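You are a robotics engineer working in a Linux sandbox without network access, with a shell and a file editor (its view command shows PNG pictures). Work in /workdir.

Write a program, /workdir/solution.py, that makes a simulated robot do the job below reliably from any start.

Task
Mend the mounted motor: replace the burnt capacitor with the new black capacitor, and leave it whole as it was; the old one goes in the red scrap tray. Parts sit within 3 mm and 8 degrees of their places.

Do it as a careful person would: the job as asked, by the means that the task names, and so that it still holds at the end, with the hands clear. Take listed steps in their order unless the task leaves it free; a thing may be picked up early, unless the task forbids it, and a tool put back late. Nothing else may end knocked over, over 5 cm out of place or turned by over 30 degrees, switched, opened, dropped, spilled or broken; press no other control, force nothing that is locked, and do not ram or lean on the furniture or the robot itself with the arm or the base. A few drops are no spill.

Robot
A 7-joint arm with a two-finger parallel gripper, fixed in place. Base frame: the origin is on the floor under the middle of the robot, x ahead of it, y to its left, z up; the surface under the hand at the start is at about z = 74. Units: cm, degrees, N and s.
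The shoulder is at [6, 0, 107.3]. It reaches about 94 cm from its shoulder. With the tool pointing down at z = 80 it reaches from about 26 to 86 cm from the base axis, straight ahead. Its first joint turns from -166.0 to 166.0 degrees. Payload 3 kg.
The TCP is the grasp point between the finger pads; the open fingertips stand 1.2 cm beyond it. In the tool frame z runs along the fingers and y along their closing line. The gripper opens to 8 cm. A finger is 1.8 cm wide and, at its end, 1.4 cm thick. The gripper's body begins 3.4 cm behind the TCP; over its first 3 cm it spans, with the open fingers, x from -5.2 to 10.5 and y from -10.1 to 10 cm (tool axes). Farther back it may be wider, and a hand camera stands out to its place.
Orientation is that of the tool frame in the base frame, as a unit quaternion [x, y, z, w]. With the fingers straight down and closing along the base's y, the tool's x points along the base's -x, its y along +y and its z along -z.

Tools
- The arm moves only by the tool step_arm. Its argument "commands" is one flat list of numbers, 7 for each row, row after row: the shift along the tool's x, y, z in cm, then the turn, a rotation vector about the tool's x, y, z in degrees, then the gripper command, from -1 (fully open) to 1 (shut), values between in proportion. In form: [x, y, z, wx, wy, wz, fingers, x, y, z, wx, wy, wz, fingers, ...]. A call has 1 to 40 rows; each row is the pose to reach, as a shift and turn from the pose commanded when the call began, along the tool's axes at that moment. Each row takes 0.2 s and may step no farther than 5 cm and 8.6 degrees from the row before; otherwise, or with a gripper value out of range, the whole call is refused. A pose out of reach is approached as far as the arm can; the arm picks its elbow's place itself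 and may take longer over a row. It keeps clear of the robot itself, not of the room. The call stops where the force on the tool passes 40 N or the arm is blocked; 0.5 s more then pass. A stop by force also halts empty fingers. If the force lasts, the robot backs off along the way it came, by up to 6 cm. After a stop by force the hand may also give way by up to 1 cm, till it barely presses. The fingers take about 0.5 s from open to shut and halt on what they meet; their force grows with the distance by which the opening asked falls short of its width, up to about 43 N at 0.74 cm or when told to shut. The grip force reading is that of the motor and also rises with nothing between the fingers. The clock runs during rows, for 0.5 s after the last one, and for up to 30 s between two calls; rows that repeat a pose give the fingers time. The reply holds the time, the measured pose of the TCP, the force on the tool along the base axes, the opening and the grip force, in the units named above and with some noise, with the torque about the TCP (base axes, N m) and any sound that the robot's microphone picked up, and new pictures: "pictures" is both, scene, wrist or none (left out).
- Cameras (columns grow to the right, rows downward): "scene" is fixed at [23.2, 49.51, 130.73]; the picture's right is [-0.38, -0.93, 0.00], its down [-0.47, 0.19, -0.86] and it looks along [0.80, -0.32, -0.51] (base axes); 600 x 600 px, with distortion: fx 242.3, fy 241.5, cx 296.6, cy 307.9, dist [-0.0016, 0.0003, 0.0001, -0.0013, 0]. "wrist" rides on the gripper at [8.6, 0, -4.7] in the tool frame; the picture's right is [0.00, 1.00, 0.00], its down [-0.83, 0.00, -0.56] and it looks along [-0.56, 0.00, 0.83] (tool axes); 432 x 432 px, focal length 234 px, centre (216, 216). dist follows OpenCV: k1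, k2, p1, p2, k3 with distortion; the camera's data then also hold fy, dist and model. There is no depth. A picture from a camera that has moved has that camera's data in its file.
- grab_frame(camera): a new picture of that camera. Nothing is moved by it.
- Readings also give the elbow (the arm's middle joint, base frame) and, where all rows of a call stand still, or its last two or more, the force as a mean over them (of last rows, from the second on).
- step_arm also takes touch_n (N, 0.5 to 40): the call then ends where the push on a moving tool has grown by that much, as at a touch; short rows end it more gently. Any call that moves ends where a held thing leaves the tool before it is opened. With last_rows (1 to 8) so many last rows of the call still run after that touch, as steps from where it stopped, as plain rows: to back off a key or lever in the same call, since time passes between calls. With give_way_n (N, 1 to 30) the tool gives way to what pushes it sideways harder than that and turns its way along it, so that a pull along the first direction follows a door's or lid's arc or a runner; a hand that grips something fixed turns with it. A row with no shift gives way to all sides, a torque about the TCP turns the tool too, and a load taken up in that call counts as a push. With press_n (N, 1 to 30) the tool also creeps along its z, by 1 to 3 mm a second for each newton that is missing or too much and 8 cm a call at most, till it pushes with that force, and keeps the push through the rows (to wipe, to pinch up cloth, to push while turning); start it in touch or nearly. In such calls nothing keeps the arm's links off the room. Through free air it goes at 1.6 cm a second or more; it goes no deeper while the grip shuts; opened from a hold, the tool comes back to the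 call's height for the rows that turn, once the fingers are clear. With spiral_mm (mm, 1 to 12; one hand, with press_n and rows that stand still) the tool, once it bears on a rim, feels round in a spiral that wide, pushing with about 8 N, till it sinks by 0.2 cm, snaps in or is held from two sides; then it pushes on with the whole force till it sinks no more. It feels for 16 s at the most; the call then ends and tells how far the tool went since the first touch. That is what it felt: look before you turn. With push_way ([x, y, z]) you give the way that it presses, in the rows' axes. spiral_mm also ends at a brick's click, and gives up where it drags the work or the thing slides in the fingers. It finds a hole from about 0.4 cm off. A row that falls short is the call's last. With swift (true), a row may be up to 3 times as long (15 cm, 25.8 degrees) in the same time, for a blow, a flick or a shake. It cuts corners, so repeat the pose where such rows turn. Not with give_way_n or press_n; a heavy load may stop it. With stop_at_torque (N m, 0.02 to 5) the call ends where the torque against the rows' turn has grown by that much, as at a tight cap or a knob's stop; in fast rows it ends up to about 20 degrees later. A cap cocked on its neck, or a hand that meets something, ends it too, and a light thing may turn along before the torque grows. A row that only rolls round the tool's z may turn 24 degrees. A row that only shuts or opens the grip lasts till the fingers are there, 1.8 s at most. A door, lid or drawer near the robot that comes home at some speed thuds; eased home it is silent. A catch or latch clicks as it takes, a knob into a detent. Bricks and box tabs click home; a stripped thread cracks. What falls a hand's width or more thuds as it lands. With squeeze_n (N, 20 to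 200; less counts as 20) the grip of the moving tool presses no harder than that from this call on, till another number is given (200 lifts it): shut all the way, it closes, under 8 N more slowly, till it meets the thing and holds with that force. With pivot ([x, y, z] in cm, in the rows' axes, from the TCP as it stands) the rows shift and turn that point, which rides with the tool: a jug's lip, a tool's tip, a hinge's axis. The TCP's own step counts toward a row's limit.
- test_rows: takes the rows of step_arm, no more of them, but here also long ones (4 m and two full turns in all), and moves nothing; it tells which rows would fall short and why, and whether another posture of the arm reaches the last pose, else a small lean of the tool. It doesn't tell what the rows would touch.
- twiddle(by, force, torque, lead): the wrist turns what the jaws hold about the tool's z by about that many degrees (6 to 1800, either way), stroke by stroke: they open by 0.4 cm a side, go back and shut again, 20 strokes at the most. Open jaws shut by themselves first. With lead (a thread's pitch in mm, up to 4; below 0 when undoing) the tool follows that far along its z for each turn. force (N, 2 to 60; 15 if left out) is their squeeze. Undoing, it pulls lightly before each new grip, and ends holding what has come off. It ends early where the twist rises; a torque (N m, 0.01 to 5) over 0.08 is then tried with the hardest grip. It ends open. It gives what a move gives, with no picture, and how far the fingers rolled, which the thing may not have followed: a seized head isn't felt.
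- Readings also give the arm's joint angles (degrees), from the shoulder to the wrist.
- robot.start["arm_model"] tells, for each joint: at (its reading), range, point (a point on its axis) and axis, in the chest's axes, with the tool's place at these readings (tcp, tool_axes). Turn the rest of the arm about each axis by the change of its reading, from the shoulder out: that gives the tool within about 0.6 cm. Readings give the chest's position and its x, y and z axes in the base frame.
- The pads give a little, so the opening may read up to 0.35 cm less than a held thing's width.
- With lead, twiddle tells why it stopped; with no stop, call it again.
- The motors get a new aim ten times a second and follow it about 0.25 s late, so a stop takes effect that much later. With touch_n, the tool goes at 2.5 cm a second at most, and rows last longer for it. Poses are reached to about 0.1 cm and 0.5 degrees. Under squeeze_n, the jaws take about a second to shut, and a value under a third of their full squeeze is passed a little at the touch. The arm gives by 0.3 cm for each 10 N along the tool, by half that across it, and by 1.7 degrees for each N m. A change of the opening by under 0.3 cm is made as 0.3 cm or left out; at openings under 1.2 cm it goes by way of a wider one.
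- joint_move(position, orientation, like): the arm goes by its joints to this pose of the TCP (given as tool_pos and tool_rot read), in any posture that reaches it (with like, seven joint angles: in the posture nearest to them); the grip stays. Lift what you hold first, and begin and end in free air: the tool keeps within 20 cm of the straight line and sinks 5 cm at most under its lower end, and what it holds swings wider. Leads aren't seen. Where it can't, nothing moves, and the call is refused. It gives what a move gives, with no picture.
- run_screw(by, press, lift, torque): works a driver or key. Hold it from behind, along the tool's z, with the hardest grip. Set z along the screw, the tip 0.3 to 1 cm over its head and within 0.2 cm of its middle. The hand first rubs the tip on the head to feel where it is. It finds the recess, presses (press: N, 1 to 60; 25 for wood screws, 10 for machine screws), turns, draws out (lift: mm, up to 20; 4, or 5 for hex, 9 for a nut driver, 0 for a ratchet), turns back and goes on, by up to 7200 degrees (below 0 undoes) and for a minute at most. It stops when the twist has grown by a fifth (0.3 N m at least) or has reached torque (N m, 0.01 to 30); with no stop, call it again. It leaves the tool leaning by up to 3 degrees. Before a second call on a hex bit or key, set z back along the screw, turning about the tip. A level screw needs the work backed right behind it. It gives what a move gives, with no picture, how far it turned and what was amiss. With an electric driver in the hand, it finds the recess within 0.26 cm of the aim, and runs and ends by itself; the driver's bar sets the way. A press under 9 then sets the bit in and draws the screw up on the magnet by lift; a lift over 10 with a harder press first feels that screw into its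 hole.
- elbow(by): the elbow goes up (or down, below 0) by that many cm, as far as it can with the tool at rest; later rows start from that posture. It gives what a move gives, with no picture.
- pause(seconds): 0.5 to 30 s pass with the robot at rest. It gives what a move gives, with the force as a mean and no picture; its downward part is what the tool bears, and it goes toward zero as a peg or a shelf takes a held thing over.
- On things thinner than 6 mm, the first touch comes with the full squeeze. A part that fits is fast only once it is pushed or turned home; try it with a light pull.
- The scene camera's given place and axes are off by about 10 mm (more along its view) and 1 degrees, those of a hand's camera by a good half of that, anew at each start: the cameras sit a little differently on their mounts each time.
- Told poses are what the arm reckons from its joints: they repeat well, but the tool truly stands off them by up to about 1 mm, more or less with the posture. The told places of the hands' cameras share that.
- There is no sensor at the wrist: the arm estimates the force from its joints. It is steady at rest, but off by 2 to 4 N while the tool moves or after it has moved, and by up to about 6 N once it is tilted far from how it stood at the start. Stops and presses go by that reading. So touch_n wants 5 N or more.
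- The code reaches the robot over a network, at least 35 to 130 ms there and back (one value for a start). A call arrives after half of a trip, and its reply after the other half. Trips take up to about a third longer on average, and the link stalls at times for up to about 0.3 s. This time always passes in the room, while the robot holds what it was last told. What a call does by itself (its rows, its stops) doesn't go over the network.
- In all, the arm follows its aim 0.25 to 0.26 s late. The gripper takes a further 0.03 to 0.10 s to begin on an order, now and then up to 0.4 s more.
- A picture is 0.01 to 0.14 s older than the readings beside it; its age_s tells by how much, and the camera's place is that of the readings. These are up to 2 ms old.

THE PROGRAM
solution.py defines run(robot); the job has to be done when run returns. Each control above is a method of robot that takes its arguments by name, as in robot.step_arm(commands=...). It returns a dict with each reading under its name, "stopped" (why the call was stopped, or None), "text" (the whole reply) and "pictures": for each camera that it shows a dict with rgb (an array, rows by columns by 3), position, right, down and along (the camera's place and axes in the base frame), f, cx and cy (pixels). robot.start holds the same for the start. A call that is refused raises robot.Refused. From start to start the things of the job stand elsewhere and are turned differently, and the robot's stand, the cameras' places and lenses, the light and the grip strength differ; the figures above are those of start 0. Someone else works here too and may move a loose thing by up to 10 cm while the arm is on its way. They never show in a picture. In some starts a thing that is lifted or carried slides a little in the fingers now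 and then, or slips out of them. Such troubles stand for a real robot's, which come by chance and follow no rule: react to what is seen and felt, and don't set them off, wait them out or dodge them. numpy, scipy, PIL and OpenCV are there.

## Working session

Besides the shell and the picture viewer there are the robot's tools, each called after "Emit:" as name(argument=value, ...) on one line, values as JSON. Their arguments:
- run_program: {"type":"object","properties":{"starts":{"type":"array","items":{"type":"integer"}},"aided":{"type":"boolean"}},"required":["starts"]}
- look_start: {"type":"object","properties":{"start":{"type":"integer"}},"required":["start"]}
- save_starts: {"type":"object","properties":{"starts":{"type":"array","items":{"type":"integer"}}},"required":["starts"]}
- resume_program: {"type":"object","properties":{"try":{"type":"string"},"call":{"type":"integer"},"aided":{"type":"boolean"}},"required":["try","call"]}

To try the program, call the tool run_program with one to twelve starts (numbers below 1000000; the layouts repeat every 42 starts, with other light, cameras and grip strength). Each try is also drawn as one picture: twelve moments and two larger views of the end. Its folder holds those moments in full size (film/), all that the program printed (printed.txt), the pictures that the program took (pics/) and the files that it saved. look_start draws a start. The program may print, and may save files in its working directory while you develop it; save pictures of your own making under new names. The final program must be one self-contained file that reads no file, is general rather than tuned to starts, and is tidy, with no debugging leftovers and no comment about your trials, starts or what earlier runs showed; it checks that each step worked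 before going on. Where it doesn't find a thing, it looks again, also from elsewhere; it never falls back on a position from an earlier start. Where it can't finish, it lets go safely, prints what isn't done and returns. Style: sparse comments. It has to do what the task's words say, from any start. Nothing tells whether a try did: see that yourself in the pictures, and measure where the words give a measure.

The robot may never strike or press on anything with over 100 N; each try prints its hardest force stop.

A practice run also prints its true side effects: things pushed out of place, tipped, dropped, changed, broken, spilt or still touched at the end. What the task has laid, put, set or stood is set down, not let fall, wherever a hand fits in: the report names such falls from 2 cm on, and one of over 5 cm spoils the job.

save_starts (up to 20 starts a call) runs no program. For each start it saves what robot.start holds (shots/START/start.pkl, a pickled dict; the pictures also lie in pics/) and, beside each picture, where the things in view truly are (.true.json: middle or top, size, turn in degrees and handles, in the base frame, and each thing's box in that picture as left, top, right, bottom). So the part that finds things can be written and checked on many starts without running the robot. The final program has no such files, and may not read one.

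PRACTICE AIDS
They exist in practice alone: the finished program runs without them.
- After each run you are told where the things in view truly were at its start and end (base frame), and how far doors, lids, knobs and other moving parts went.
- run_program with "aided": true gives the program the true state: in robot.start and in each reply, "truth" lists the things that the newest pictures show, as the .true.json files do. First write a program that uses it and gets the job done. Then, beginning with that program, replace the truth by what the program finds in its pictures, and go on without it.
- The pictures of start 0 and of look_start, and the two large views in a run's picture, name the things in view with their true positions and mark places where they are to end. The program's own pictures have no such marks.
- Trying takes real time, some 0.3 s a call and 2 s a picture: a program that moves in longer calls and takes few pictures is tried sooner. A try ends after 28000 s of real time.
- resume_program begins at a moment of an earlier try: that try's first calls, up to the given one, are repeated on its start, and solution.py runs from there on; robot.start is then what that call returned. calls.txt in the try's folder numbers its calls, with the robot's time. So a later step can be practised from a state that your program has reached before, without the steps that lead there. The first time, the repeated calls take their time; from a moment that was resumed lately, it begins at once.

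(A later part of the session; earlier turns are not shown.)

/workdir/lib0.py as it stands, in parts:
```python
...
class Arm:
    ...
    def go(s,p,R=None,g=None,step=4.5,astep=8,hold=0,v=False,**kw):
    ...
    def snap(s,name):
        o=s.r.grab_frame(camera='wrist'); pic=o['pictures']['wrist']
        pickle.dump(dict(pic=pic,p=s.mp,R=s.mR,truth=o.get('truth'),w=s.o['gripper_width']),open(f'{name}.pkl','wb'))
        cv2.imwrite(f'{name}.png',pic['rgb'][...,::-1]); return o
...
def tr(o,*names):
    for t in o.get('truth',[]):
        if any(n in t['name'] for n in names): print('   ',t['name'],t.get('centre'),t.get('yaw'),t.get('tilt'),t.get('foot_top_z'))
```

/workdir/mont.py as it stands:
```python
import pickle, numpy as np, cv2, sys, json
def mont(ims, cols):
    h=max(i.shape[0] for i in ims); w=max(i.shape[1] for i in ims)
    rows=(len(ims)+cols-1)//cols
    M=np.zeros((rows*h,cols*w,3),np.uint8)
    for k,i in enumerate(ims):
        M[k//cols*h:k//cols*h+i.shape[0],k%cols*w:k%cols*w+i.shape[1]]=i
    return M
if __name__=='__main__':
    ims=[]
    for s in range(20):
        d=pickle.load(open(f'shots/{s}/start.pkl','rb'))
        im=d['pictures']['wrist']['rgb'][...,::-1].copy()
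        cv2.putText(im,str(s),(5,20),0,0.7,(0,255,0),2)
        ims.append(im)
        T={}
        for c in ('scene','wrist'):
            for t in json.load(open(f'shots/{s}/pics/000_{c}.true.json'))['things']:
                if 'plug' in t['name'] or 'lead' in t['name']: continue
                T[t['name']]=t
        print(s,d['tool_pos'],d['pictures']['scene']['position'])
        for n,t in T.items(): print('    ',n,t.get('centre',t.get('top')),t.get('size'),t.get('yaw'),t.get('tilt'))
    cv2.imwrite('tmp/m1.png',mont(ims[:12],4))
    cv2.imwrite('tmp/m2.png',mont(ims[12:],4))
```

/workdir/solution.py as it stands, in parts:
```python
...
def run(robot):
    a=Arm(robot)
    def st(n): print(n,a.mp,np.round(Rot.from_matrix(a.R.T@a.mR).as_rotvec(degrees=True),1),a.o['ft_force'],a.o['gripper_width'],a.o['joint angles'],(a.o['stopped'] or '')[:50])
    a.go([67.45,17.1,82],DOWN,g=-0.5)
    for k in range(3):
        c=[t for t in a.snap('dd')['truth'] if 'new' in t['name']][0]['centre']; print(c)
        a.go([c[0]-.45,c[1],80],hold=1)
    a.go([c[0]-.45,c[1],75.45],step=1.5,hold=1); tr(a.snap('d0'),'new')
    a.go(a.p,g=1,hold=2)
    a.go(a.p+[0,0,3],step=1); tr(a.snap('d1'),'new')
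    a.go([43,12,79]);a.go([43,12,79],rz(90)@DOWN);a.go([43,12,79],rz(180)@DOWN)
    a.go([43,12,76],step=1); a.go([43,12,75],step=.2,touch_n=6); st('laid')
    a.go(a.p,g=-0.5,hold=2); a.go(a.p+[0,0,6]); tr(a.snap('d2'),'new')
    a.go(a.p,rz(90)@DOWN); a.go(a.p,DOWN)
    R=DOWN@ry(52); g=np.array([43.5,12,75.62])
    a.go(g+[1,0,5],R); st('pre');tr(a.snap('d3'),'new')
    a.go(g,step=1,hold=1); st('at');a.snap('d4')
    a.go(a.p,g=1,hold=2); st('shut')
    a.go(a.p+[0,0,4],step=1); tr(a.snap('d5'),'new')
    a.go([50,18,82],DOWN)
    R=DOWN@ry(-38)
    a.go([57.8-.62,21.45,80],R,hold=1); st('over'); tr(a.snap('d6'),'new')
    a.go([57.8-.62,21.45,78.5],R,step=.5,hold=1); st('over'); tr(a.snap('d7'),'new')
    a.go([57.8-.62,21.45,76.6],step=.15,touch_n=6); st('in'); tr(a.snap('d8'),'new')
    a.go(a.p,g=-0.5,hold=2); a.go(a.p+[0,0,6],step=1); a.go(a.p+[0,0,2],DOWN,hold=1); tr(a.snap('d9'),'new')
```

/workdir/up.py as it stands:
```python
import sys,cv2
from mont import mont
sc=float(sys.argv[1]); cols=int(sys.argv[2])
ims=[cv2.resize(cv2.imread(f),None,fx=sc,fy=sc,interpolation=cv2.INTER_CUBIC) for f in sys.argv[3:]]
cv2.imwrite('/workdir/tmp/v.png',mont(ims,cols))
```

Emit:
run_program(starts=[0], aided=true)

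```text
start 0: the program ran to its end; ended at 52 s after 40 calls; force stops 1, the hardest at 40 N; side effects: none; picture: runs/010_start0/film.png
truly, at the start (base frame, cm): new black capacitor middle [67.9, 17.1, 75.0], turned -90.0 degrees; grey capacitor cover middle [60.7, 34.0, 77.2], turned -90.0 degrees; scrap tray top [64.4, 48.1, 74.4], turned -79.0 degrees; green plug middle [54.3, 10.1, 74.6], turned 90.0 degrees; brown plug middle [54.3, 5.9, 74.6], turned 90.0 degrees; yellow plug middle [54.3, 1.7, 74.6], turned 90.0 degrees; blue plug middle [54.3, -2.5, 74.6], turned 90.0 degrees; green lead middle [66.2, 10.1, 74.3]; brown lead middle [66.2, 5.9, 74.3]; yellow lead middle [66.2, 1.6, 74.3]; blue lead middle [66.2, -2.5, 74.3]; green plug middle [78.1, 10.1, 74.6], turned 90.0 degrees
truly, at the end (base frame, cm): new black capacitor middle [67.9, 17.1, 75.0], turned -90.0 degrees; grey capacitor cover middle [60.7, 34.0, 77.2], turned -90.0 degrees; scrap tray top [64.4, 48.1, 74.4], turned -79.0 degrees; green plug middle [54.3, 10.1, 74.6], turned 90.0 degrees; green lead middle [66.2, 10.1, 74.3]; brown plug middle [54.3, 5.9, 74.6], turned 90.0 degrees; brown lead middle [66.2, 5.9, 74.3]; yellow plug middle [54.3, 1.7, 74.6], turned 90.0 degrees; yellow lead middle [66.2, 1.6, 74.3]; blue plug middle [54.3, -2.5, 74.6], turned 90.0 degrees; blue lead middle [66.2, -2.5, 74.3]; red scrap tray middle [64.4, 48.1, 75.5], turned -79.0 degrees; yellow plug middle [78.1, 1.7, 74.6], turned 90.0 degrees; blue plug middle [78.1, -2.5, 74.6], turned 90.0 degrees; leaflet middle [89.5, 49.1, 87.3], turned -100.0 degrees
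[67.9, 17.1, 75.0]
[67.9, 17.1, 75.0]
[67.9, 17.1, 75.0]
    new black capacitor [67.9, 17.1, 75.0] -90.0 90 [74.0, 76.0]
    new black capacitor [67.9, 17.1, 75.0] -90.0 90 [74.0, 76.0]
laid [42.95 12.02 75.24] [0. 0. 0.] [-1.2, -0.4, 0.5] 0.0 [-12.1, 24.3, 19.4, 150.5, -51.8, 10.4, -123.0] stopped in row 5: the force on the tool passed its
    new black capacitor [67.9, 17.1, 75.0] -90.0 90 [74.0, 76.0]
pre [44.51 11.95 80.69] [-0.2 -0.  -0.4] [-2.3, -0.8, 0.9] 6.01 [0.8, 33.6, 11.9, 116.9, 4.5, 80.9, 10.8] 
    new black capacitor [67.9, 17.1, 75.0] -90.0 90 [74.0, 76.0]
at [43.54 12.02 75.59] [-0.1 -0.2 -0.3] [-0.2, -3.1, 1.6] 6.01 [1.5, 39.4, 11.2, 116.9, 3.8, 75.1, 10.6] 
shut [43.5  12.04 75.62] [ 0.2 -0.   0.1] [-1.3, -2.5, 1.3] 0.0 [1.7, 39.5, 11.1, 116.8, 3.7, 75.3, 11.1] 
    new black capacitor [67.9, 17.1, 75.0] -90.0 90 [74.0, 76.0]
over [57.16 21.52 80.03] [-0.  -0.   0.3] [-0.4, -0.2, -1.9] 0.0 [74.2, 47.6, -50.9, 139.3, -21.9, -26.6, 66.9] 
    new black capacitor [67.9, 17.1, 75.0] -90.0 90 [74.0, 76.0]
over [57.17 21.48 78.49] [ 0.  -0.   0.4] [0.1, 1.5, 0.7] 0.0 [73.3, 50.3, -49.5, 138.3, -20.6, -27.9, 67.3] 
    new black capacitor [67.9, 17.1, 75.0] -90.0 90 [74.0, 76.0]
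in [57.18 21.47 76.65] [-0.  -0.   0.3] [0.0, 0.7, 1.4] 0.0 [72.3, 53.6, -47.8, 136.8, -18.8, -29.5, 67.7] 
    new black capacitor [67.9, 17.1, 75.0] -90.0 90 [74.0, 76.0]
    new black capacitor [67.9, 17.1, 75.0] -90.0 90 [74.0, 76.0]
```

```bash
cd /workdir; R=$(ls -d runs/* | tail -1); python3 up.py 1.2 4 $R/d{0,1,3,4,5,7,8,9}.png
```

```text
(no output)
```

View /workdir/tmp/v.png

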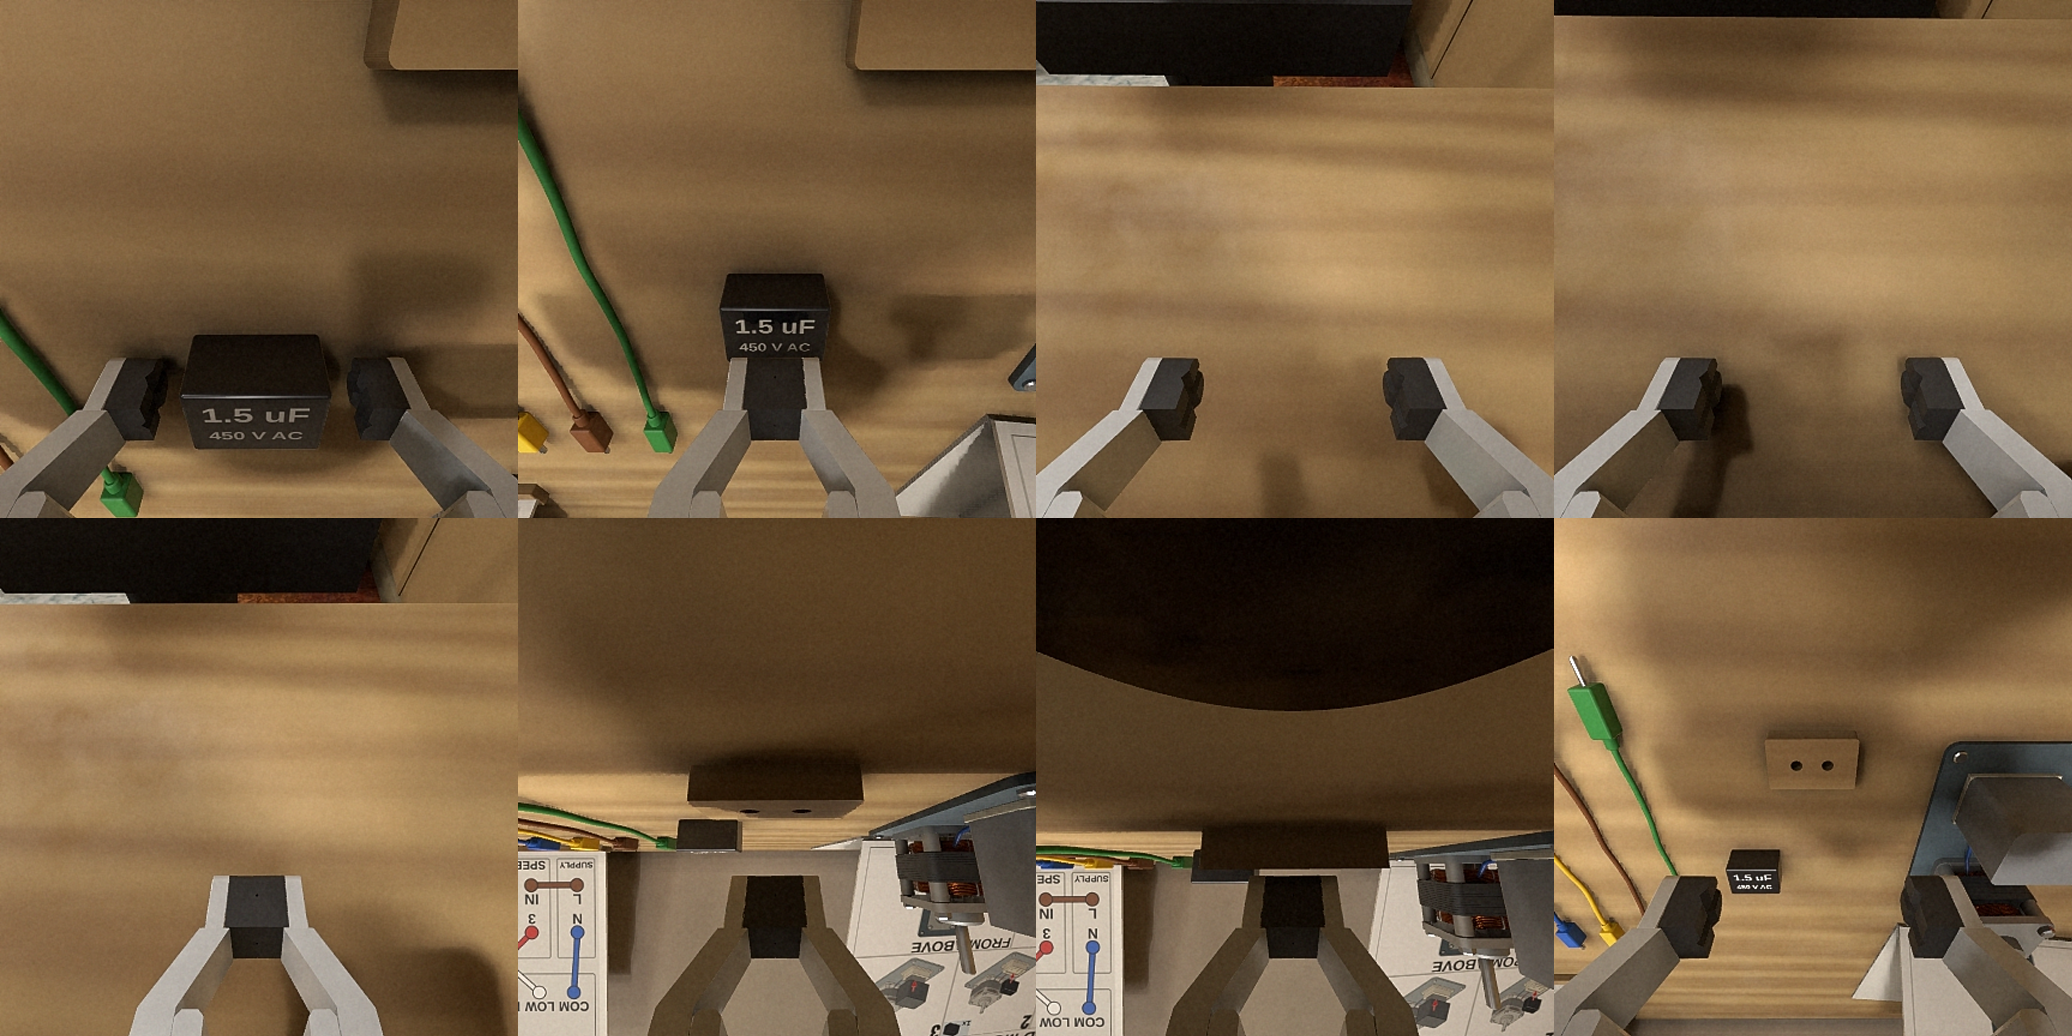

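```bash
cd /workdir; python3 - <<'E'
s=open('solution.py').read()
s=s.replace("""    a.go(a.p,g=1,hold=2)
    a.go(a.p+[0,0,3],step=1); tr(a.snap('d1'),'new')
""","""    for k in range(3):
        a.go(a.p,g=1,hold=2); st('shut')
        o=a.go(a.p+[0,0,3],step=1); st('lift'); print(o['text'].split('chest axes')[1][60:]); tr(a.snap('d1'),'new')
        if o['gripper_width']>3: break
        a.go(a.p,g=-0.5,hold=2); a.go([c[0]-.45,c[1],75.45],step=1.5,hold=1)
""")
open('solution.py','w').write(s)
E
```

```text
(no output)
```

Emit:
run_program(starts=[0], aided=true)

```text
start 0: the program ran to its end; ended at 51 s after 40 calls; force stops 0; side effects: none; picture: runs/011_start0/film.png
truly, at the start (base frame, cm): new black capacitor middle [67.9, 17.1, 75.0], turned -90.0 degrees; grey capacitor cover middle [60.7, 34.0, 77.2], turned -90.0 degrees; scrap tray top [64.4, 48.1, 74.4], turned -79.0 degrees; green plug middle [54.3, 10.1, 74.6], turned 90.0 degrees; brown plug middle [54.3, 5.9, 74.6], turned 90.0 degrees; yellow plug middle [54.3, 1.7, 74.6], turned 90.0 degrees; blue plug middle [54.3, -2.5, 74.6], turned 90.0 degrees; green lead middle [66.2, 10.1, 74.3]; brown lead middle [66.2, 5.9, 74.3]; yellow lead middle [66.2, 1.6, 74.3]; blue lead middle [66.2, -2.5, 74.3]; green plug middle [78.1, 10.1, 74.6], turned 90.0 degrees
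truly, at the end (base frame, cm): new black capacitor middle [57.9, 21.5, 76.1], turned 90.0 degrees; grey capacitor cover middle [60.7, 34.0, 77.2], turned -90.0 degrees; scrap tray top [64.4, 48.1, 74.4], turned -79.0 degrees; green plug middle [54.3, 10.1, 74.6], turned 90.0 degrees; green lead middle [66.2, 10.1, 74.3]; brown plug middle [54.3, 5.9, 74.6], turned 90.0 degrees; brown lead middle [66.2, 5.9, 74.3]; yellow plug middle [54.3, 1.7, 74.6], turned 90.0 degrees; yellow lead middle [66.2, 1.6, 74.3]; blue plug middle [54.3, -2.5, 74.6], turned 90.0 degrees; blue lead middle [66.2, -2.5, 74.3]; red scrap tray middle [64.4, 48.1, 75.5], turned -79.0 degrees; yellow plug middle [78.1, 1.7, 74.6], turned 90.0 degrees; blue plug middle [78.1, -2.5, 74.6], turned 90.0 degrees; leaflet middle [89.5, 49.1, 87.3], turned -100.0 degrees
[73.6, 15.8, 75.0]
[76.0, 15.3, 75.0]
[76.0, 15.3, 75.0]
    new black capacitor [76.0, 15.3, 75.0] -92.0 90 [74.0, 76.0]
shut [75.58 15.31 75.51] [ 0.  -0.1  0. ] [0.1, -0.5, 0.4] 3.73 [14.1, 54.3, -2.0, 83.5, 2.4, 42.2, 11.1] 
lift [75.57 15.3  78.46] [ 0.  -0.1  0. ] [-0.9, -1.1, -2.5] 3.73 [14.1, 50.8, -2.1, 85.0, 2.3, 44.2, 11.2] 

    new black capacitor [76.0, 15.4, 78.0] -91.0 90 [77.0, 79.0]
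laid [42.99 11.93 75.49] [0. 0. 0.] [-1.3, -0.9, 1.1] 3.73 [-11.1, 23.6, 18.5, 151.1, -49.3, 9.5, -125.3] stopped in row 4: the force on the tool changed by
    new black capacitor [42.5, 12.0, 75.0] 89.0 90 [74.0, 76.0]
pre [44.61 12.06 80.59] [0.1 0.3 0.3] [-1.1, -1.2, -0.3] 6.04 [1.0, 34.0, 11.9, 116.4, 4.4, 81.4, 11.5] 
    new black capacitor [42.5, 12.0, 75.0] 89.0 90 [74.0, 76.0]
at [43.52 12.1  75.65] [0.1 0.2 0.3] [-0.2, -2.5, 1.9] 6.04 [1.7, 39.6, 11.2, 116.5, 3.7, 75.6, 11.4] 
shut [43.53 12.09 75.66] [0.1 0.2 0.3] [-0.2, -2.4, 1.8] 3.8 [1.7, 39.6, 11.2, 116.5, 3.7, 75.6, 11.3] 
    new black capacitor [42.4, 12.1, 79.0] 90.0 90 [78.0, 80.0]
over [57.22 21.57 79.93] [ 0.2  0.1 -0.1] [-1.1, 0.0, -1.5] 3.8 [74.8, 48.3, -51.9, 138.9, -23.8, -26.4, 68.8] 
    new black capacitor [57.8, 21.6, 78.8] 90.0 0 [76.8, 80.8]
over [57.26 21.43 78.45] [0.3 0.1 0. ] [-0.5, 1.3, 0.4] 3.8 [73.8, 51.0, -50.4, 137.9, -22.4, -27.8, 69.1] 
    new black capacitor [57.9, 21.5, 77.3] 90.0 0 [75.3, 79.3]
in [57.25 21.47 77.31] [0. 0. 0.] [-0.2, 0.2, 0.6] 3.8 [73.2, 52.9, -49.3, 137.0, -21.2, -28.7, 69.2] stopped in row 11: the force on the tool changed b
    new black capacitor [57.9, 21.5, 76.2] 90.0 0 [74.2, 78.1]
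    new black capacitor [57.9, 21.5, 76.1] 90.0 0 [74.2, 78.1]
```

```bash
cd /workdir; R=$(ls -d runs/* | tail -1); head -12 $R/printed.txt; python3 up.py 1.2 4 $R/d{1,2,3,4,5,7,8,9}.png
```

```text
[73.6, 15.8, 75.0]
[76.0, 15.3, 75.0]
[76.0, 15.3, 75.0]
    new black capacitor [76.0, 15.3, 75.0] -92.0 90 [74.0, 76.0]
shut [75.58 15.31 75.51] [ 0.  -0.1  0. ] [0.1, -0.5, 0.4] 3.73 [14.1, 54.3, -2.0, 83.5, 2.4, 42.2, 11.1] 
lift [75.57 15.3  78.46] [ 0.  -0.1  0. ] [-0.9, -1.1, -2.5] 3.73 [14.1, 50.8, -2.1, 85.0, 2.3, 44.2, 11.2] 

    new black capacitor [76.0, 15.4, 78.0] -91.0 90 [77.0, 79.0]
laid [42.99 11.93 75.49] [0. 0. 0.] [-1.3, -0.9, 1.1] 3.73 [-11.1, 23.6, 18.5, 151.1, -49.3, 9.5, -125.3] stopped in row 4: the force on the tool changed by
    new black capacitor [42.5, 12.0, 75.0] 89.0 90 [74.0, 76.0]
pre [44.61 12.06 80.59] [0.1 0.3 0.3] [-1.1, -1.2, -0.3] 6.04 [1.0, 34.0, 11.9, 116.4, 4.4, 81.4, 11.5] 
    new black capacitor [42.5, 12.0, 75.0] 89.0 90 [74.0, 76.0]
```

View /workdir/tmp/v.png

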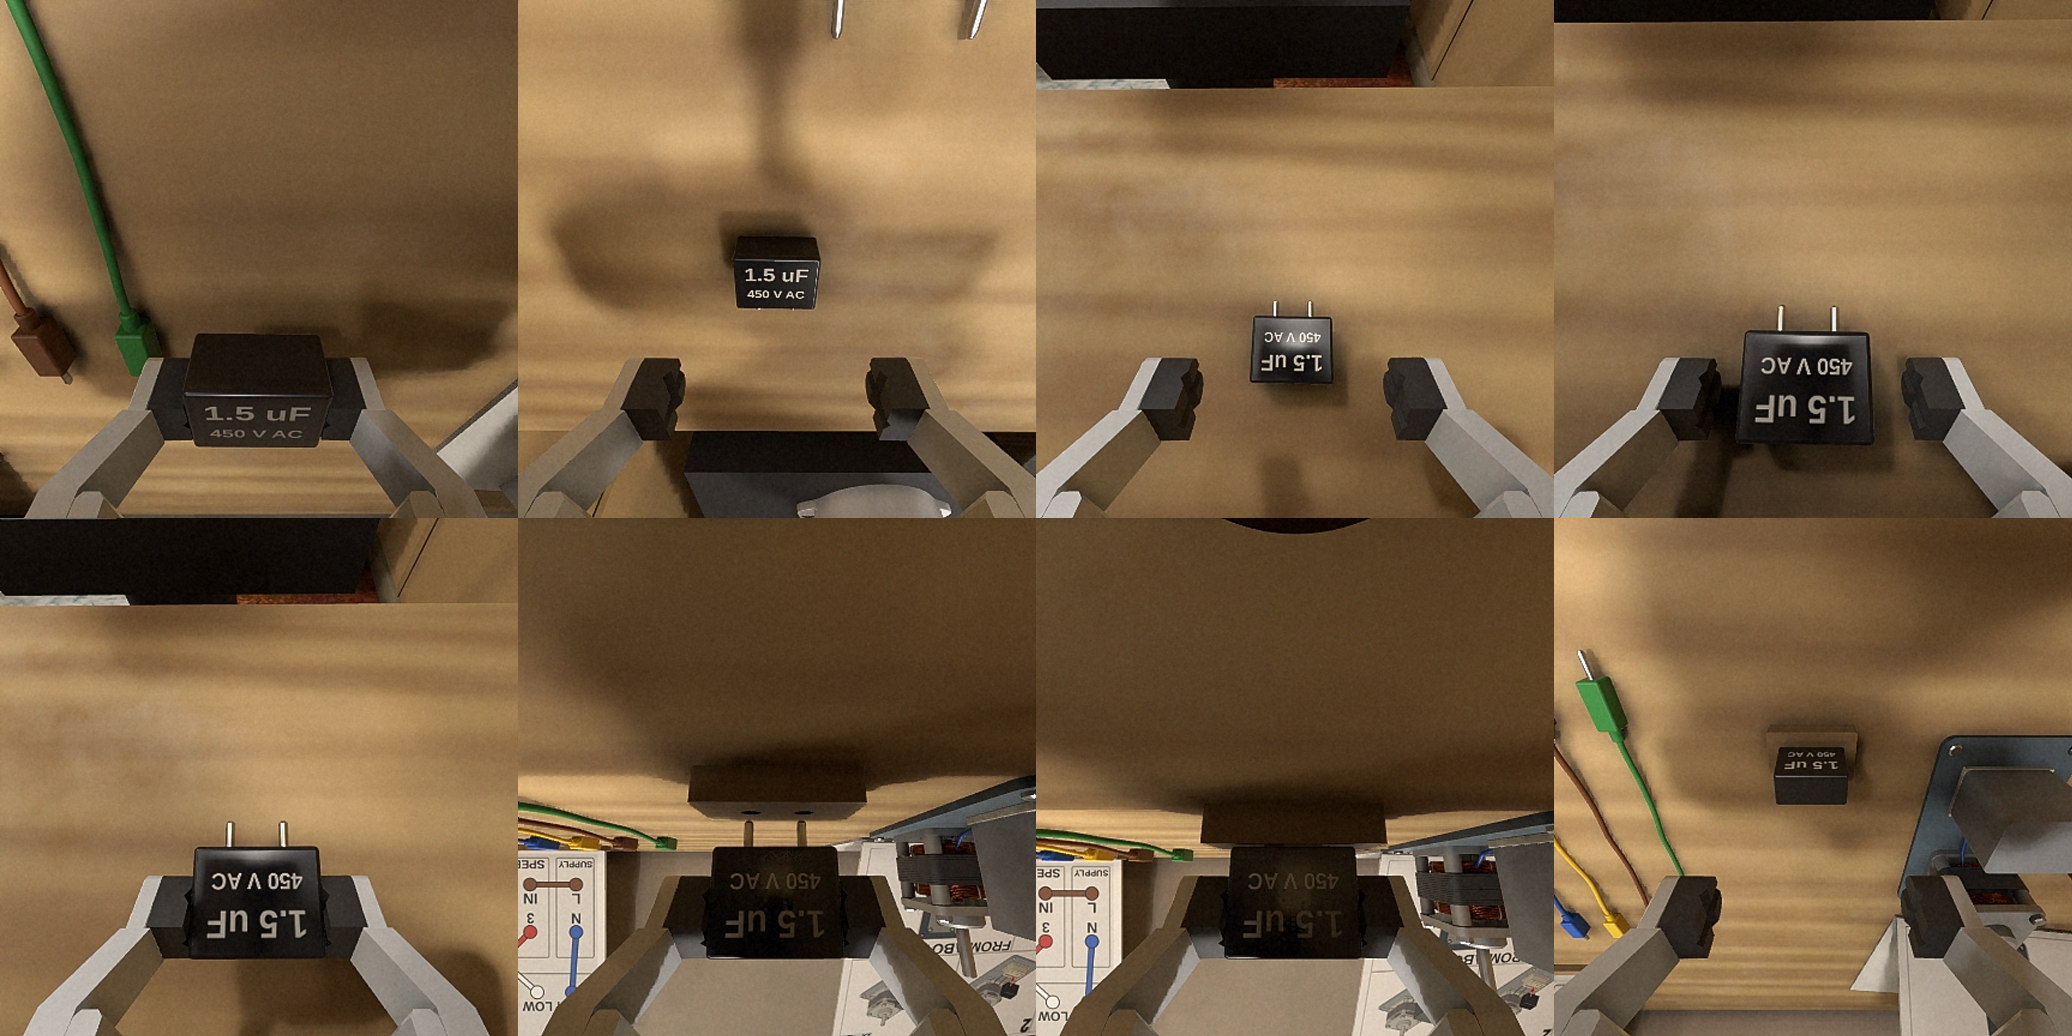

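```bash
mkdir -p /workdir/src; cd /workdir; cat > src/a_geom.py <<'E'
import cv2
import numpy as np
from numpy.linalg import inv, norm
from scipy.optimize import least_squares
from scipy.spatial.transform import Rotation

TABLE_Z = 74.0
SHOULDER = np.array([6.0, 0.0])
DOWN = np.diag([-1.0, 1.0, -1.0, 1.0])
LENS = np.array([8.6, 0.0, -4.7])
SIGHT = np.array([-0.56, 0.0, 0.83])


def pose(x=0.0, y=0.0, z=0.0, yaw=0.0, pitch=0.0, roll=0.0):
    T = np.eye(4)
    T[:3, :3] = Rotation.from_euler("ZYX", [yaw, pitch, roll], degrees=True).as_matrix()
    T[:3, 3] = x, y, z
    return T


def hand(*args, **kwargs):
    """A tool pose: fingers down, and with a positive pitch the camera's side raised."""
    return pose(*args, **kwargs) @ DOWN


def angles(T):
    return Rotation.from_matrix(T[:3, :3]).as_euler("ZYX", degrees=True)


def apply(T, points):
    return np.asarray(points, float) @ T[:3, :3].T + T[:3, 3]


def raised(T, height):
    return pose(z=height) @ T


def gap(A, B):
    """Distance and angle between two poses."""
    turn = Rotation.from_matrix(A[:3, :3].T @ B[:3, :3]).magnitude()
    return norm(A[:3, 3] - B[:3, 3]), np.degrees(turn)


def bearing(T):
    x, y = T[:2, 3] - SHOULDER
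    return np.degrees(np.arctan2(y, x))


def grid(*axes):
    return np.stack(np.meshgrid(*axes, indexing="ij"), -1).reshape(-1, len(axes))


def shell(low, high, spacing):
    """Points on the surface of a box."""
    points = grid(*[np.linspace(a, b, int(np.ceil((b - a) / spacing)) + 1) for a, b in zip(low, high)])
    return points[(np.isclose(points, low) | np.isclose(points, high)).any(1)]


def box(T, low, high):
    """A box as the pose of its middle and its half sizes."""
    low, high = np.array(low, float), np.array(high, float)
    return T @ pose(*(low + high) / 2), (high - low) / 2


def box_distance(points, T, half):
    out = np.abs(apply(inv(T), points)) - half
    return norm(np.maximum(out, 0), axis=-1) + np.minimum(out.max(-1), 0)
E
cat > src/c_arm.py <<'E'
class Setback(Exception):
    """A step went wrong and may be tried again."""


def wrist_angles(T):
    """Yaw, pitch and roll of the tool, the yaw unwrapped to the range of the last joint."""
    yaw, pitch, roll = angles(T @ DOWN)
    middle = bearing(T) + 45
    return np.array([middle + (yaw - middle + 180) % 360 - 180, pitch, roll])


def between(A, B, step, turn=7.5):
    """The poses on the way from A to B."""
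    a, b = np.r_[A[:3, 3], wrist_angles(A)], np.r_[B[:3, 3], wrist_angles(B)]
    sweep = np.hypot(abs(b[3] - a[3]) + abs(b[5] - a[5]), b[4] - a[4])
    count = int(np.ceil(max(norm(b[:3] - a[:3]) / step, sweep / turn, 1)))
    return [hand(*(a + (b - a) * k / count)) for k in range(1, count + 1)]


def row(start, T, fingers):
    step = inv(start) @ T
    return [*step[:3, 3], *Rotation.from_matrix(step[:3, :3]).as_rotvec(degrees=True), fingers]


class Arm:
    def __init__(self, robot):
        self.robot = robot
        self.fingers = -1.0
        self.held = None
        self.read(robot.start)

    def read(self, reply):
        self.reply = reply
        self.pose = pose(*reply["tool_pos"])
        self.pose[:3, :3] = Rotation.from_quat(reply["tool_rot"]).as_matrix()
        self.width = reply["gripper_width"]

    def send(self, rows, **options):
        self.read(self.robot.step_arm(commands=[float(v) for r in rows for v in r], **options))
        if self.held and ("left" in (self.reply["stopped"] or "") or self.width < self.held - 0.6):
            self.held = None
            raise Setback("the part slipped out of the fingers")
        return self.reply["stopped"]

    def follow(self, poses, **options):
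        """Runs through the poses; returns why the arm stopped early, if it did."""
        while poses:
            count = 1
            while count < min(len(poses), 40) and gap(self.pose, poses[count])[1] < 165:
                count += 1
            stopped = self.send([row(self.pose, T, self.fingers) for T in poses[:count]], **options)
            if stopped:
                return stopped
            poses = poses[count:]
        return None

    def move(self, *stations, step=4.0):
        poses = []
        for A, B in zip((self.pose,) + stations, stations):
            poses += between(A, B, step) + [B]
        stopped = self.follow(poses)
        if stopped or gap(self.pose, stations[-1])[0] > 1.0:
            raise Setback(f"the arm did not arrive: {stopped}")

    def settle(self, T):
        for _ in range(3):
            far, turn = gap(self.pose, T)
            if far < 0.06 and turn < 0.3:
                break
            self.follow(between(self.pose, T, 1.0) + [T])

    def feel(self, T, force=7.0, step=0.4):
        """Moves slowly towards T; tells whether something was touched on the way."""
        return bool(self.follow(between(self.pose, T, step, 2.0), touch_n=force))

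    def open(self, width=8.0):
        self.held = None
        self.fingers = 1 - width / 4
        self.send([[0] * 6 + [self.fingers]] * 2)

    def shut(self, width):
        self.fingers = 1.0
        self.send([[0] * 6 + [1.0]] * 3)
        if abs(self.width - width + 0.1) > 0.4:
            raise Setback(f"the fingers closed to {self.width} cm instead of {width} cm")
        self.held = self.width
E
cat > tmp/collect.py <<'E'
import pickle
for f in ('a_geom','c_arm'): exec(open(f'/workdir/src/{f}.py').read())
def looking(B,x,y,z,dist,yaw=0,pitch=0):
    T=B@hand(x,y,z,yaw,pitch)
    return T@pose(*(-LENS-SIGHT*dist))
def run(robot):
    a=Arm(robot); log=[]; TR={}
    def upd(o):
        for t in o.get('truth',[]): TR[t['name']]=t
    upd(robot.start)
    def snap(name):
        o=robot.grab_frame(camera='wrist'); upd(o)
        log.append(dict(name=name,pic=o['pictures']['wrist'],tool=a.pose.copy(),w=a.width,truth=dict(TR)))
    def st(n): print(n,a.reply['tool_pos'],a.reply['ft_force'],a.width,a.reply['joint angles'],(a.reply['stopped'] or '')[:90],a.reply.get('heard'))
    c=TR['grey capacitor cover']; B=pose(c['centre'][0]+.05,c['centre'][1],74,c['yaw']+90)
    def capT():
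        t=TR['new black capacitor']; T=pose(*t['centre'],t['yaw']+90); return T@pose(-.45)
    try:
        for n,v in dict(A=(0,-4,0,30,0,0),B=(2,-6,0,24,55,0),C=(0,0,0,24,-55,0),D=(-2,-6,0,20,0,25)).items():
            a.move(looking(B,*v)); snap('survey'+n)
        r=robot.test_rows(commands=row(a.pose,B@hand(-3.6,-12.5,3.3,0,-38),-1)); print({k:v for k,v in r.items() if k!='truth'})
        r=robot.test_rows(commands=row(a.pose,B@hand(30,10,3.3,0,38),-1)); print({k:v for k,v in r.items() if k!='truth'})
        def attempt(f):
            for k in range(3):
                try: return f()
                except Setback as e: print('SETBACK',f.__name__,e); st('at'); print(a.reply['text'].split('chest axes')[1][50:]); snap('setback'); a.open(); a.move(raised(a.pose,9)); snap('setback2'); print({k:(t.get('centre'),t.get('yaw'),t.get('tilt')) for k,t in TR.items() if 'capac' in k})
            raise Setback('gave up')
        def stage():
            for k in range(3):
                C=capT(); q=inv(B)@C
                near=abs(q[1,3])<11 and -9<q[0,3]
                best=None
                for flip in (0,180):
                    for p in (0,15,30,45,-15,-25):
                        G=C@hand(0,0,.55,flip,p); y=wrist_angles(G)[0]-bearing(G)
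                        if not -105<y<195: continue
                        P=np.vstack([shell([-5.2,-10,-10],[5.2,10,-4.5],1.5),shell([-1,2.7,-3],[1,4.6,1.2],.6),shell([-1,-4.6,-3],[1,-2.7,1.2],.6),shell([7.5,-1.5,-7],[10.5,1.5,-4],1)])
                        d=min(box_distance(apply(G,P),*b).min() for b in (box(B,[6,-3,0],[12,3,6]),box(B,[8,-1,0],[10,1,9.5]),box(B,[-2,-2.8,0],[2,2.8,5.5])))
                        s=min(d,.8)*100-abs(p)*.3-abs(y)*.05
                        if best is None or s>best[0]: best=(s,G,p,flip,d)
                G=best[1]
                if k==0: a.move(pose(z=max(0,88-a.pose[2,3]))@a.pose,raised(G,13)); snap('caphigh'); a.open(5.6); a.move(raised(G,7))
                else: a.move(raised(G,6))
                snap('caphover')
                if gap(capT(),C)[0]<.2: break
            print('grasp',best[2:],np.round(q[:2,3],1))
            a.move(raised(G,2.5),step=2); a.feel(G); st('down'); snap('capat'); a.shut(3.8); H=inv(a.pose)@C
            a.move(raised(a.pose,9 if near else 3),step=2); snap('capheld')
            P=B@pose(-17.5,-17,1,180)@inv(H)
            a.move(raised(P,9 if near else 3),raised(P,.7),step=3); a.feel(raised(P,-.6),6,.2); st('laid'); a.open(6); a.move(raised(a.pose,6))
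        def stand():
            if gap(capT(),B@pose(-17.5,-17,1,180))[0]>2: stage()
            G=capT()@hand(-.6,0,.62,180,52)
            a.move(raised(G,6)); snap('tilthover'); G=capT()@hand(-.6,0,.62,180,52)
            a.move(raised(G,1.5),step=2); a.feel(G); a.settle(G); snap('tiltat'); a.shut(3.8)
            a.move(raised(a.pose,4),step=2); snap('tiltheld')
            P=B@hand(-3.62,-12.5,3.2,0,-38)
            a.move(raised(P,2.5),step=2.5); snap('blockhover'); a.move(raised(P,1.4)); a.settle(raised(P,1.4)); st('hover'); snap('blockhover2')
            a.feel(raised(P,-.5),6,.15); st('in'); a.open(6); a.move(raised(a.pose,5),B@hand(-3,-12.5,10)); snap('blockdone')
        attempt(stand)
        t=TR['scrap tray']; Tr=pose(*t['top'],t['yaw']); q=inv(B)@Tr
        park=B@pose(-11,-2 if norm(q[:2,3]-[-11,-2])>13 else -12,0)
        def uncover():
            a.open(); a.move(B@hand(0,0,10)); snap('coverhover'); a.move(B@hand(0,0,4.1),step=1.5); a.shut(5.6); snap('covergrip')
            a.move(B@hand(0,0,5.6),step=.3); a.move(B@hand(0,0,9),step=1.5); snap('coverheld')
            a.move(park@hand(0,0,9),park@hand(0,0,4),step=2.5); a.feel(park@hand(0,0,2.8),6,.2); st('parked'); a.open(); a.move(park@hand(0,0,10)); snap('parked')
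        attempt(uncover)
        def scrap():
            a.open(6.5); a.move(B@hand(0,0,10)); snap('oldhover'); a.move(B@hand(0,0,3.9),step=1.5); a.shut(3.8); snap('oldgrip')
            a.move(B@hand(0,0,5.4),step=.3); a.move(B@hand(0,0,8),step=1.5); snap('oldheld')
            t=TR['scrap tray']; y=t['yaw']+90; y-=90*round((y-bearing(pose(*t['top']))+10)/90); Tr=pose(*t['top'],y)
            h=13 if q[0,3]>5 and q[1,3]<0 else 7.2
            a.move(B@hand(0,0,h+.4),Tr@hand(0,0,h),step=2.5); snap('trayhover'); a.move(Tr@hand(0,0,3.8,0,-28),step=1.5); a.feel(Tr@hand(0,0,2,0,-28),6,.2); st('tray'); a.open(5); a.move(raised(a.pose,10)); snap('traydone')
        attempt(scrap)
        def plug():
            if TR['new black capacitor']['tilt']>20: stand()
            a.open(6.5); a.move(B@hand(0,0,12),B@hand(0,0,7.5)); snap('sockempty'); a.move(B@hand(-3,-12.5,9)); snap('newhover')
            c=TR['new black capacitor']['centre']; G=pose(c[0],c[1],77.1,angles(B)[0])@DOWN
            a.move(G,step=1.5); a.settle(G); a.shut(3.8); snap('newgrip'); a.move(raised(G,3.4),step=1.5); snap('newheld')
            a.move(B@hand(0,0,6.5),step=2.5); snap('sockhover'); a.move(B@hand(0,0,5.2),step=1); a.settle(B@hand(0,0,5.2)); snap('sockhover2')
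            a.send([[0]*6+[1]]*3,press_n=28,spiral_mm=3); st('plugged'); snap('plugged')
            a.send([[0,0,-.2,0,0,0,1]]*3); st('pull'); a.send([[0,0,.2,0,0,0,1]]*2)
            a.open(6.5); a.move(B@hand(0,0,10)); snap('newdone')
            a.move(looking(B,0,0,4,16,120)); snap('behind'); a.move(B@hand(0,0,12))
        attempt(plug)
        def cover():
            a.open(); a.move(park@hand(0,0,10))
            for k in range(2):
                snap('parkhover'); t=TR['grey capacitor cover']; G=pose(*t['centre'],t['yaw']+90)@hand(0,0,.95); a.move(raised(G,5))
            a.move(G,step=1.5); a.settle(G); a.shut(5.6); a.move(raised(G,5.7),step=1.5); snap('coverheld2')
            a.move(B@hand(0,0,9),step=2.5); snap('coverover'); a.move(B@hand(0,0,5.9),step=1); a.settle(B@hand(0,0,5.9)); snap('coverover2')
            a.send([[0]*6+[1]]*3,press_n=28,spiral_mm=3); st('covered'); snap('covered'); a.open(); a.move(B@hand(0,0,12)); snap('done')
        attempt(cover)
    except Setback as e: print('FAILED',e)
    pickle.dump(dict(B=B,log=log),open('log.pkl','wb'))
E
cp tmp/collect.py solution.py
```

```text
(no output)
```

Emit:
run_program(starts=[8,19], aided=true)

```text
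start 8: the program ran to its end; ended at 152 s after 126 calls; force stops 0; side effects: none; picture: runs/012_start8/film.png
truly, at the start (base frame, cm): new black capacitor middle [51.4, 22.5, 75.0], turned 120.0 degrees; grey capacitor cover middle [60.7, 24.0, 77.2], turned -90.0 degrees; scrap tray top [56.6, 37.3, 74.4], turned -92.0 degrees
truly, at the end (base frame, cm): grey capacitor cover middle [60.7, 24.0, 77.2], turned -90.0 degrees; burnt capacitor middle [56.2, 37.2, 75.4], turned -92.0 degrees; scrap tray top [56.6, 37.3, 74.4], turned -92.0 degrees; red scrap tray middle [56.6, 37.3, 75.5], turned -92.0 degrees; brown plug middle [54.3, -4.1, 74.6], turned 90.0 degrees; green plug middle [78.1, 0.1, 74.6], turned 90.0 degrees; leaflet middle [92.2, 34.2, 87.3], turned -87.0 degrees; yellow plug middle [54.3, -8.3, 74.6], turned 90.0 degrees; yellow lead middle [66.2, -8.4, 74.3]
{'stopped': None, 'text': 'every row is in reach', 'every row is in reach': '', 'pictures': {}}
{'stopped': None, 'text': 'would fall short: row 1 (row 1: the arm is stretched; short by 22.2 cm and 9.0 degrees; no clear posture reaches the last pose from here)', 'would fall short': 'row 1 (row 1: the arm is stretched; short by 22.2 cm and 9.0 degrees; no clear posture reaches the last pose from here)', 'pictures': {}}
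grasp (-15, 180, np.float64(2.298224436035671)) [-9.  -1.3]
down [51.85, 22.73, 75.57] [-3.8, 1.0, -1.7] 5.61 [27.0, 31.5, 4.5, 138.5, 29.6, -5.5, -29.2]  None
laid [43.43, 6.98, 75.6] [-3.6, 1.2, -3.6] 3.76 [21.1, 25.2, -8.5, 162.1, -0.3, -21.6, 14.3] stopped in row 7: the force on the tool changed by as much as was asked; the commanded pos None
hover [57.1, 11.46, 78.57] [-3.7, -0.3, -3.8] 3.81 [87.0, 60.1, -58.0, 131.3, 139.8, 24.4, -80.1]  None
in [57.18, 11.46, 77.32] [-2.8, 1.7, -4.3] 3.81 [86.4, 62.2, -57.0, 130.3, 141.6, 25.1, -80.3] stopped in row 11: the force on the tool changed by as much as was asked; the commanded po None
parked [49.8, 22.08, 77.35] [-1.2, 0.7, -2.2] 5.61 [87.5, 45.6, -53.9, 131.5, 66.8, 38.8, -17.7] stopped in row 6: the force on the tool changed by as much as was asked; the commanded pos None
tray [56.62, 37.34, 77.05] [-3.7, 1.0, -3.3] 3.81 [93.0, 62.2, -48.5, 112.8, 72.2, 15.8, 1.2] stopped in row 10: the force on the tool changed by as much as was asked; the commanded po None
plugged [60.77, 24.08, 77.91] [-5.5, -0.1, 2.8] 3.81 [72.6, 53.3, -50.5, 110.8, 58.8, 46.4, -12.2] stopped in row 3: it sank and bears again, or is held from two sides; the commanded pose i snap
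pull [60.77, 24.08, 77.91] [-4.1, 0.3, -0.5] 3.81 [72.6, 53.3, -50.5, 110.8, 58.8, 46.4, -12.2]  None
covered [60.67, 24.09, 78.04] [-2.8, 1.2, -0.5] 5.61 [71.8, 52.0, -49.3, 111.3, 57.2, 45.3, -11.3] stopped in row 3: it sank and bears again, or is held from two sides; the commanded pose i snap

start 19: the program ran to its end; ended at 37 s after 29 calls; force stops 0; side effects: none; picture: runs/012_start19/film.png
truly, at the start (base frame, cm): new black capacitor middle [69.1, 29.0, 75.3], turned 162.0 degrees; grey capacitor cover middle [60.7, 24.0, 77.2], turned -90.0 degrees; scrap tray top [56.5, 40.1, 74.4], turned -71.0 degrees; red scrap tray middle [56.5, 40.1, 75.5], turned -71.0 degrees; green plug middle [54.3, 0.1, 74.6], turned 90.0 degrees
truly, at the end (base frame, cm): new black capacitor middle [42.8, 7.0, 75.0], turned 89.0 degrees; grey capacitor cover middle [60.7, 24.0, 77.2], turned -90.0 degrees; scrap tray top [56.5, 40.1, 74.4], turned -71.0 degrees; red scrap tray middle [56.5, 40.1, 75.5], turned -71.0 degrees; leaflet middle [89.2, 36.2, 87.3], turned -101.0 degrees; green lead middle [66.2, 0.1, 74.3]; green plug middle [54.3, 0.1, 74.6], turned 90.0 degrees; green plug middle [78.1, 0.1, 74.6], turned 90.0 degrees; brown lead middle [66.2, -4.1, 74.3]; brown plug middle [54.3, -4.1, 74.6], turned 90.0 degrees; brown plug middle [78.1, -4.1, 74.6], turned 90.0 degrees; yellow lead middle [66.2, -8.4, 74.3]; yellow plug middle [54.3, -8.3, 74.6], turned 90.0 degrees; yellow plug middle [78.1, -8.3, 74.6], turned 90.0 degrees; blue lead middle [66.2, -12.6, 74.3]
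{'stopped': None, 'text': 'every row is in reach', 'every row is in reach': '', 'pictures': {}}
{'stopped': None, 'text': 'would fall short: row 1 (row 1: the arm is stretched; short by 22.2 cm and 8.0 degrees; no clear posture reaches the last pose from here)', 'would fall short': 'row 1 (row 1: the arm is stretched; short by 22.2 cm and 8.0 degrees; no clear posture reaches the last pose from here)', 'pictures': {}}
grasp (15, 180, np.float64(-0.07688362171694507)) [8.5 5.4]
down [69.21, 29.49, 75.86] [-1.6, 0.3, 0.7] 5.61 [25.4, 57.2, 2.6, 75.2, -14.6, 59.2, -36.1]  None
laid [43.41, 7.02, 75.78] [-3.4, 0.1, 3.2] 3.75 [17.0, 20.8, -5.6, 147.4, 11.0, 26.9, 1.2] stopped in row 5: the force on the tool changed by as much as was asked; the commanded pos None
SETBACK stand the arm did not arrive: None
at [66.36, 27.49, 90.04] [-0.7, 0.1, 0.6] 5.94 [34.2, 74.4, -4.5, 25.8, -22.3, 120.0, -36.9]  None
0.0, 1.0]]
FAILED the arm did not arrive: None
```

```bash
cd /workdir; for R in $(ls -d runs/* | tail -2); do echo $R; cut -c1-420 $R/printed.txt; done
```

```text
runs/012_start19
{'stopped': None, 'text': 'every row is in reach', 'every row is in reach': '', 'pictures': {}}
{'stopped': None, 'text': 'would fall short: row 1 (row 1: the arm is stretched; short by 22.2 cm and 8.0 degrees; no clear posture reaches the last pose from here)', 'would fall short': 'row 1 (row 1: the arm is stretched; short by 22.2 cm and 8.0 degrees; no clear posture reaches the last pose from here)', 'pictures': {}}
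grasp (15, 180, np.float64(-0.07688362171694507)) [8.5 5.4]
down [69.21, 29.49, 75.86] [-1.6, 0.3, 0.7] 5.61 [25.4, 57.2, 2.6, 75.2, -14.6, 59.2, -36.1]  None
laid [43.41, 7.02, 75.78] [-3.4, 0.1, 3.2] 3.75 [17.0, 20.8, -5.6, 147.4, 11.0, 26.9, 1.2] stopped in row 5: the force on the tool changed by as much as was asked; the commanded pos None
SETBACK stand the arm did not arrive: None
at [66.36, 27.49, 90.04] [-0.7, 0.1, 0.6] 5.94 [34.2, 74.4, -4.5, 25.8, -22.3, 120.0, -36.9]  None
0.0, 1.0]]
FAILED the arm did not arrive: None
runs/012_start8
{'stopped': None, 'text': 'every row is in reach', 'every row is in reach': '', 'pictures': {}}
{'stopped': None, 'text': 'would fall short: row 1 (row 1: the arm is stretched; short by 22.2 cm and 9.0 degrees; no clear posture reaches the last pose from here)', 'would fall short': 'row 1 (row 1: the arm is stretched; short by 22.2 cm and 9.0 degrees; no clear posture reaches the last pose from here)', 'pictures': {}}
grasp (-15, 180, np.float64(2.298224436035671)) [-9.  -1.3]
down [51.85, 22.73, 75.57] [-3.8, 1.0, -1.7] 5.61 [27.0, 31.5, 4.5, 138.5, 29.6, -5.5, -29.2]  None
laid [43.43, 6.98, 75.6] [-3.6, 1.2, -3.6] 3.76 [21.1, 25.2, -8.5, 162.1, -0.3, -21.6, 14.3] stopped in row 7: the force on the tool changed by as much as was asked; the commanded pos None
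hover [57.1, 11.46, 78.57] [-3.7, -0.3, -3.8] 3.81 [87.0, 60.1, -58.0, 131.3, 139.8, 24.4, -80.1]  None
in [57.18, 11.46, 77.32] [-2.8, 1.7, -4.3] 3.81 [86.4, 62.2, -57.0, 130.3, 141.6, 25.1, -80.3] stopped in row 11: the force on the tool changed by as much as was asked; the commanded po None
parked [49.8, 22.08, 77.35] [-1.2, 0.7, -2.2] 5.61 [87.5, 45.6, -53.9, 131.5, 66.8, 38.8, -17.7] stopped in row 6: the force on the tool changed by as much as was asked; the commanded pos None
tray [56.62, 37.34, 77.05] [-3.7, 1.0, -3.3] 3.81 [93.0, 62.2, -48.5, 112.8, 72.2, 15.8, 1.2] stopped in row 10: the force on the tool changed by as much as was asked; the commanded po None
plugged [60.77, 24.08, 77.91] [-5.5, -0.1, 2.8] 3.81 [72.6, 53.3, -50.5, 110.8, 58.8, 46.4, -12.2] stopped in row 3: it sank and bears again, or is held from two sides; the commanded pose i snap
pull [60.77, 24.08, 77.91] [-4.1, 0.3, -0.5] 3.81 [72.6, 53.3, -50.5, 110.8, 58.8, 46.4, -12.2]  None
covered [60.67, 24.09, 78.04] [-2.8, 1.2, -0.5] 5.61 [71.8, 52.0, -49.3, 111.3, 57.2, 45.3, -11.3] stopped in row 3: it sank and bears again, or is held from two sides; the commanded pose i snap
```

```bash
cd /workdir; python3 - <<'E'
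s=open('tmp/collect.py').read()
s=s.replace("a.open(6); a.move(raised(a.pose,6))\n","a.open(6); a.move(raised(a.pose,6)); snap('laid')\n")
s=s.replace("; snap('blockdone')","; a.read(robot.elbow(by=25)); st('elbow'); snap('blockdone')")
s='\n'.join(l for l in s.split('\n') if 'test_rows' not in l)
s=s.replace("def run(robot):","LOG=open('log.txt','w')\ndef print(*a): LOG.write(' '.join(map(str,a))+'\\n'); LOG.flush()\ndef run(robot):").replace("[:90]","[:40]")
open('tmp/collect.py','w').write(s)
E
cp tmp/collect.py solution.py
```

```text
(no output)
```

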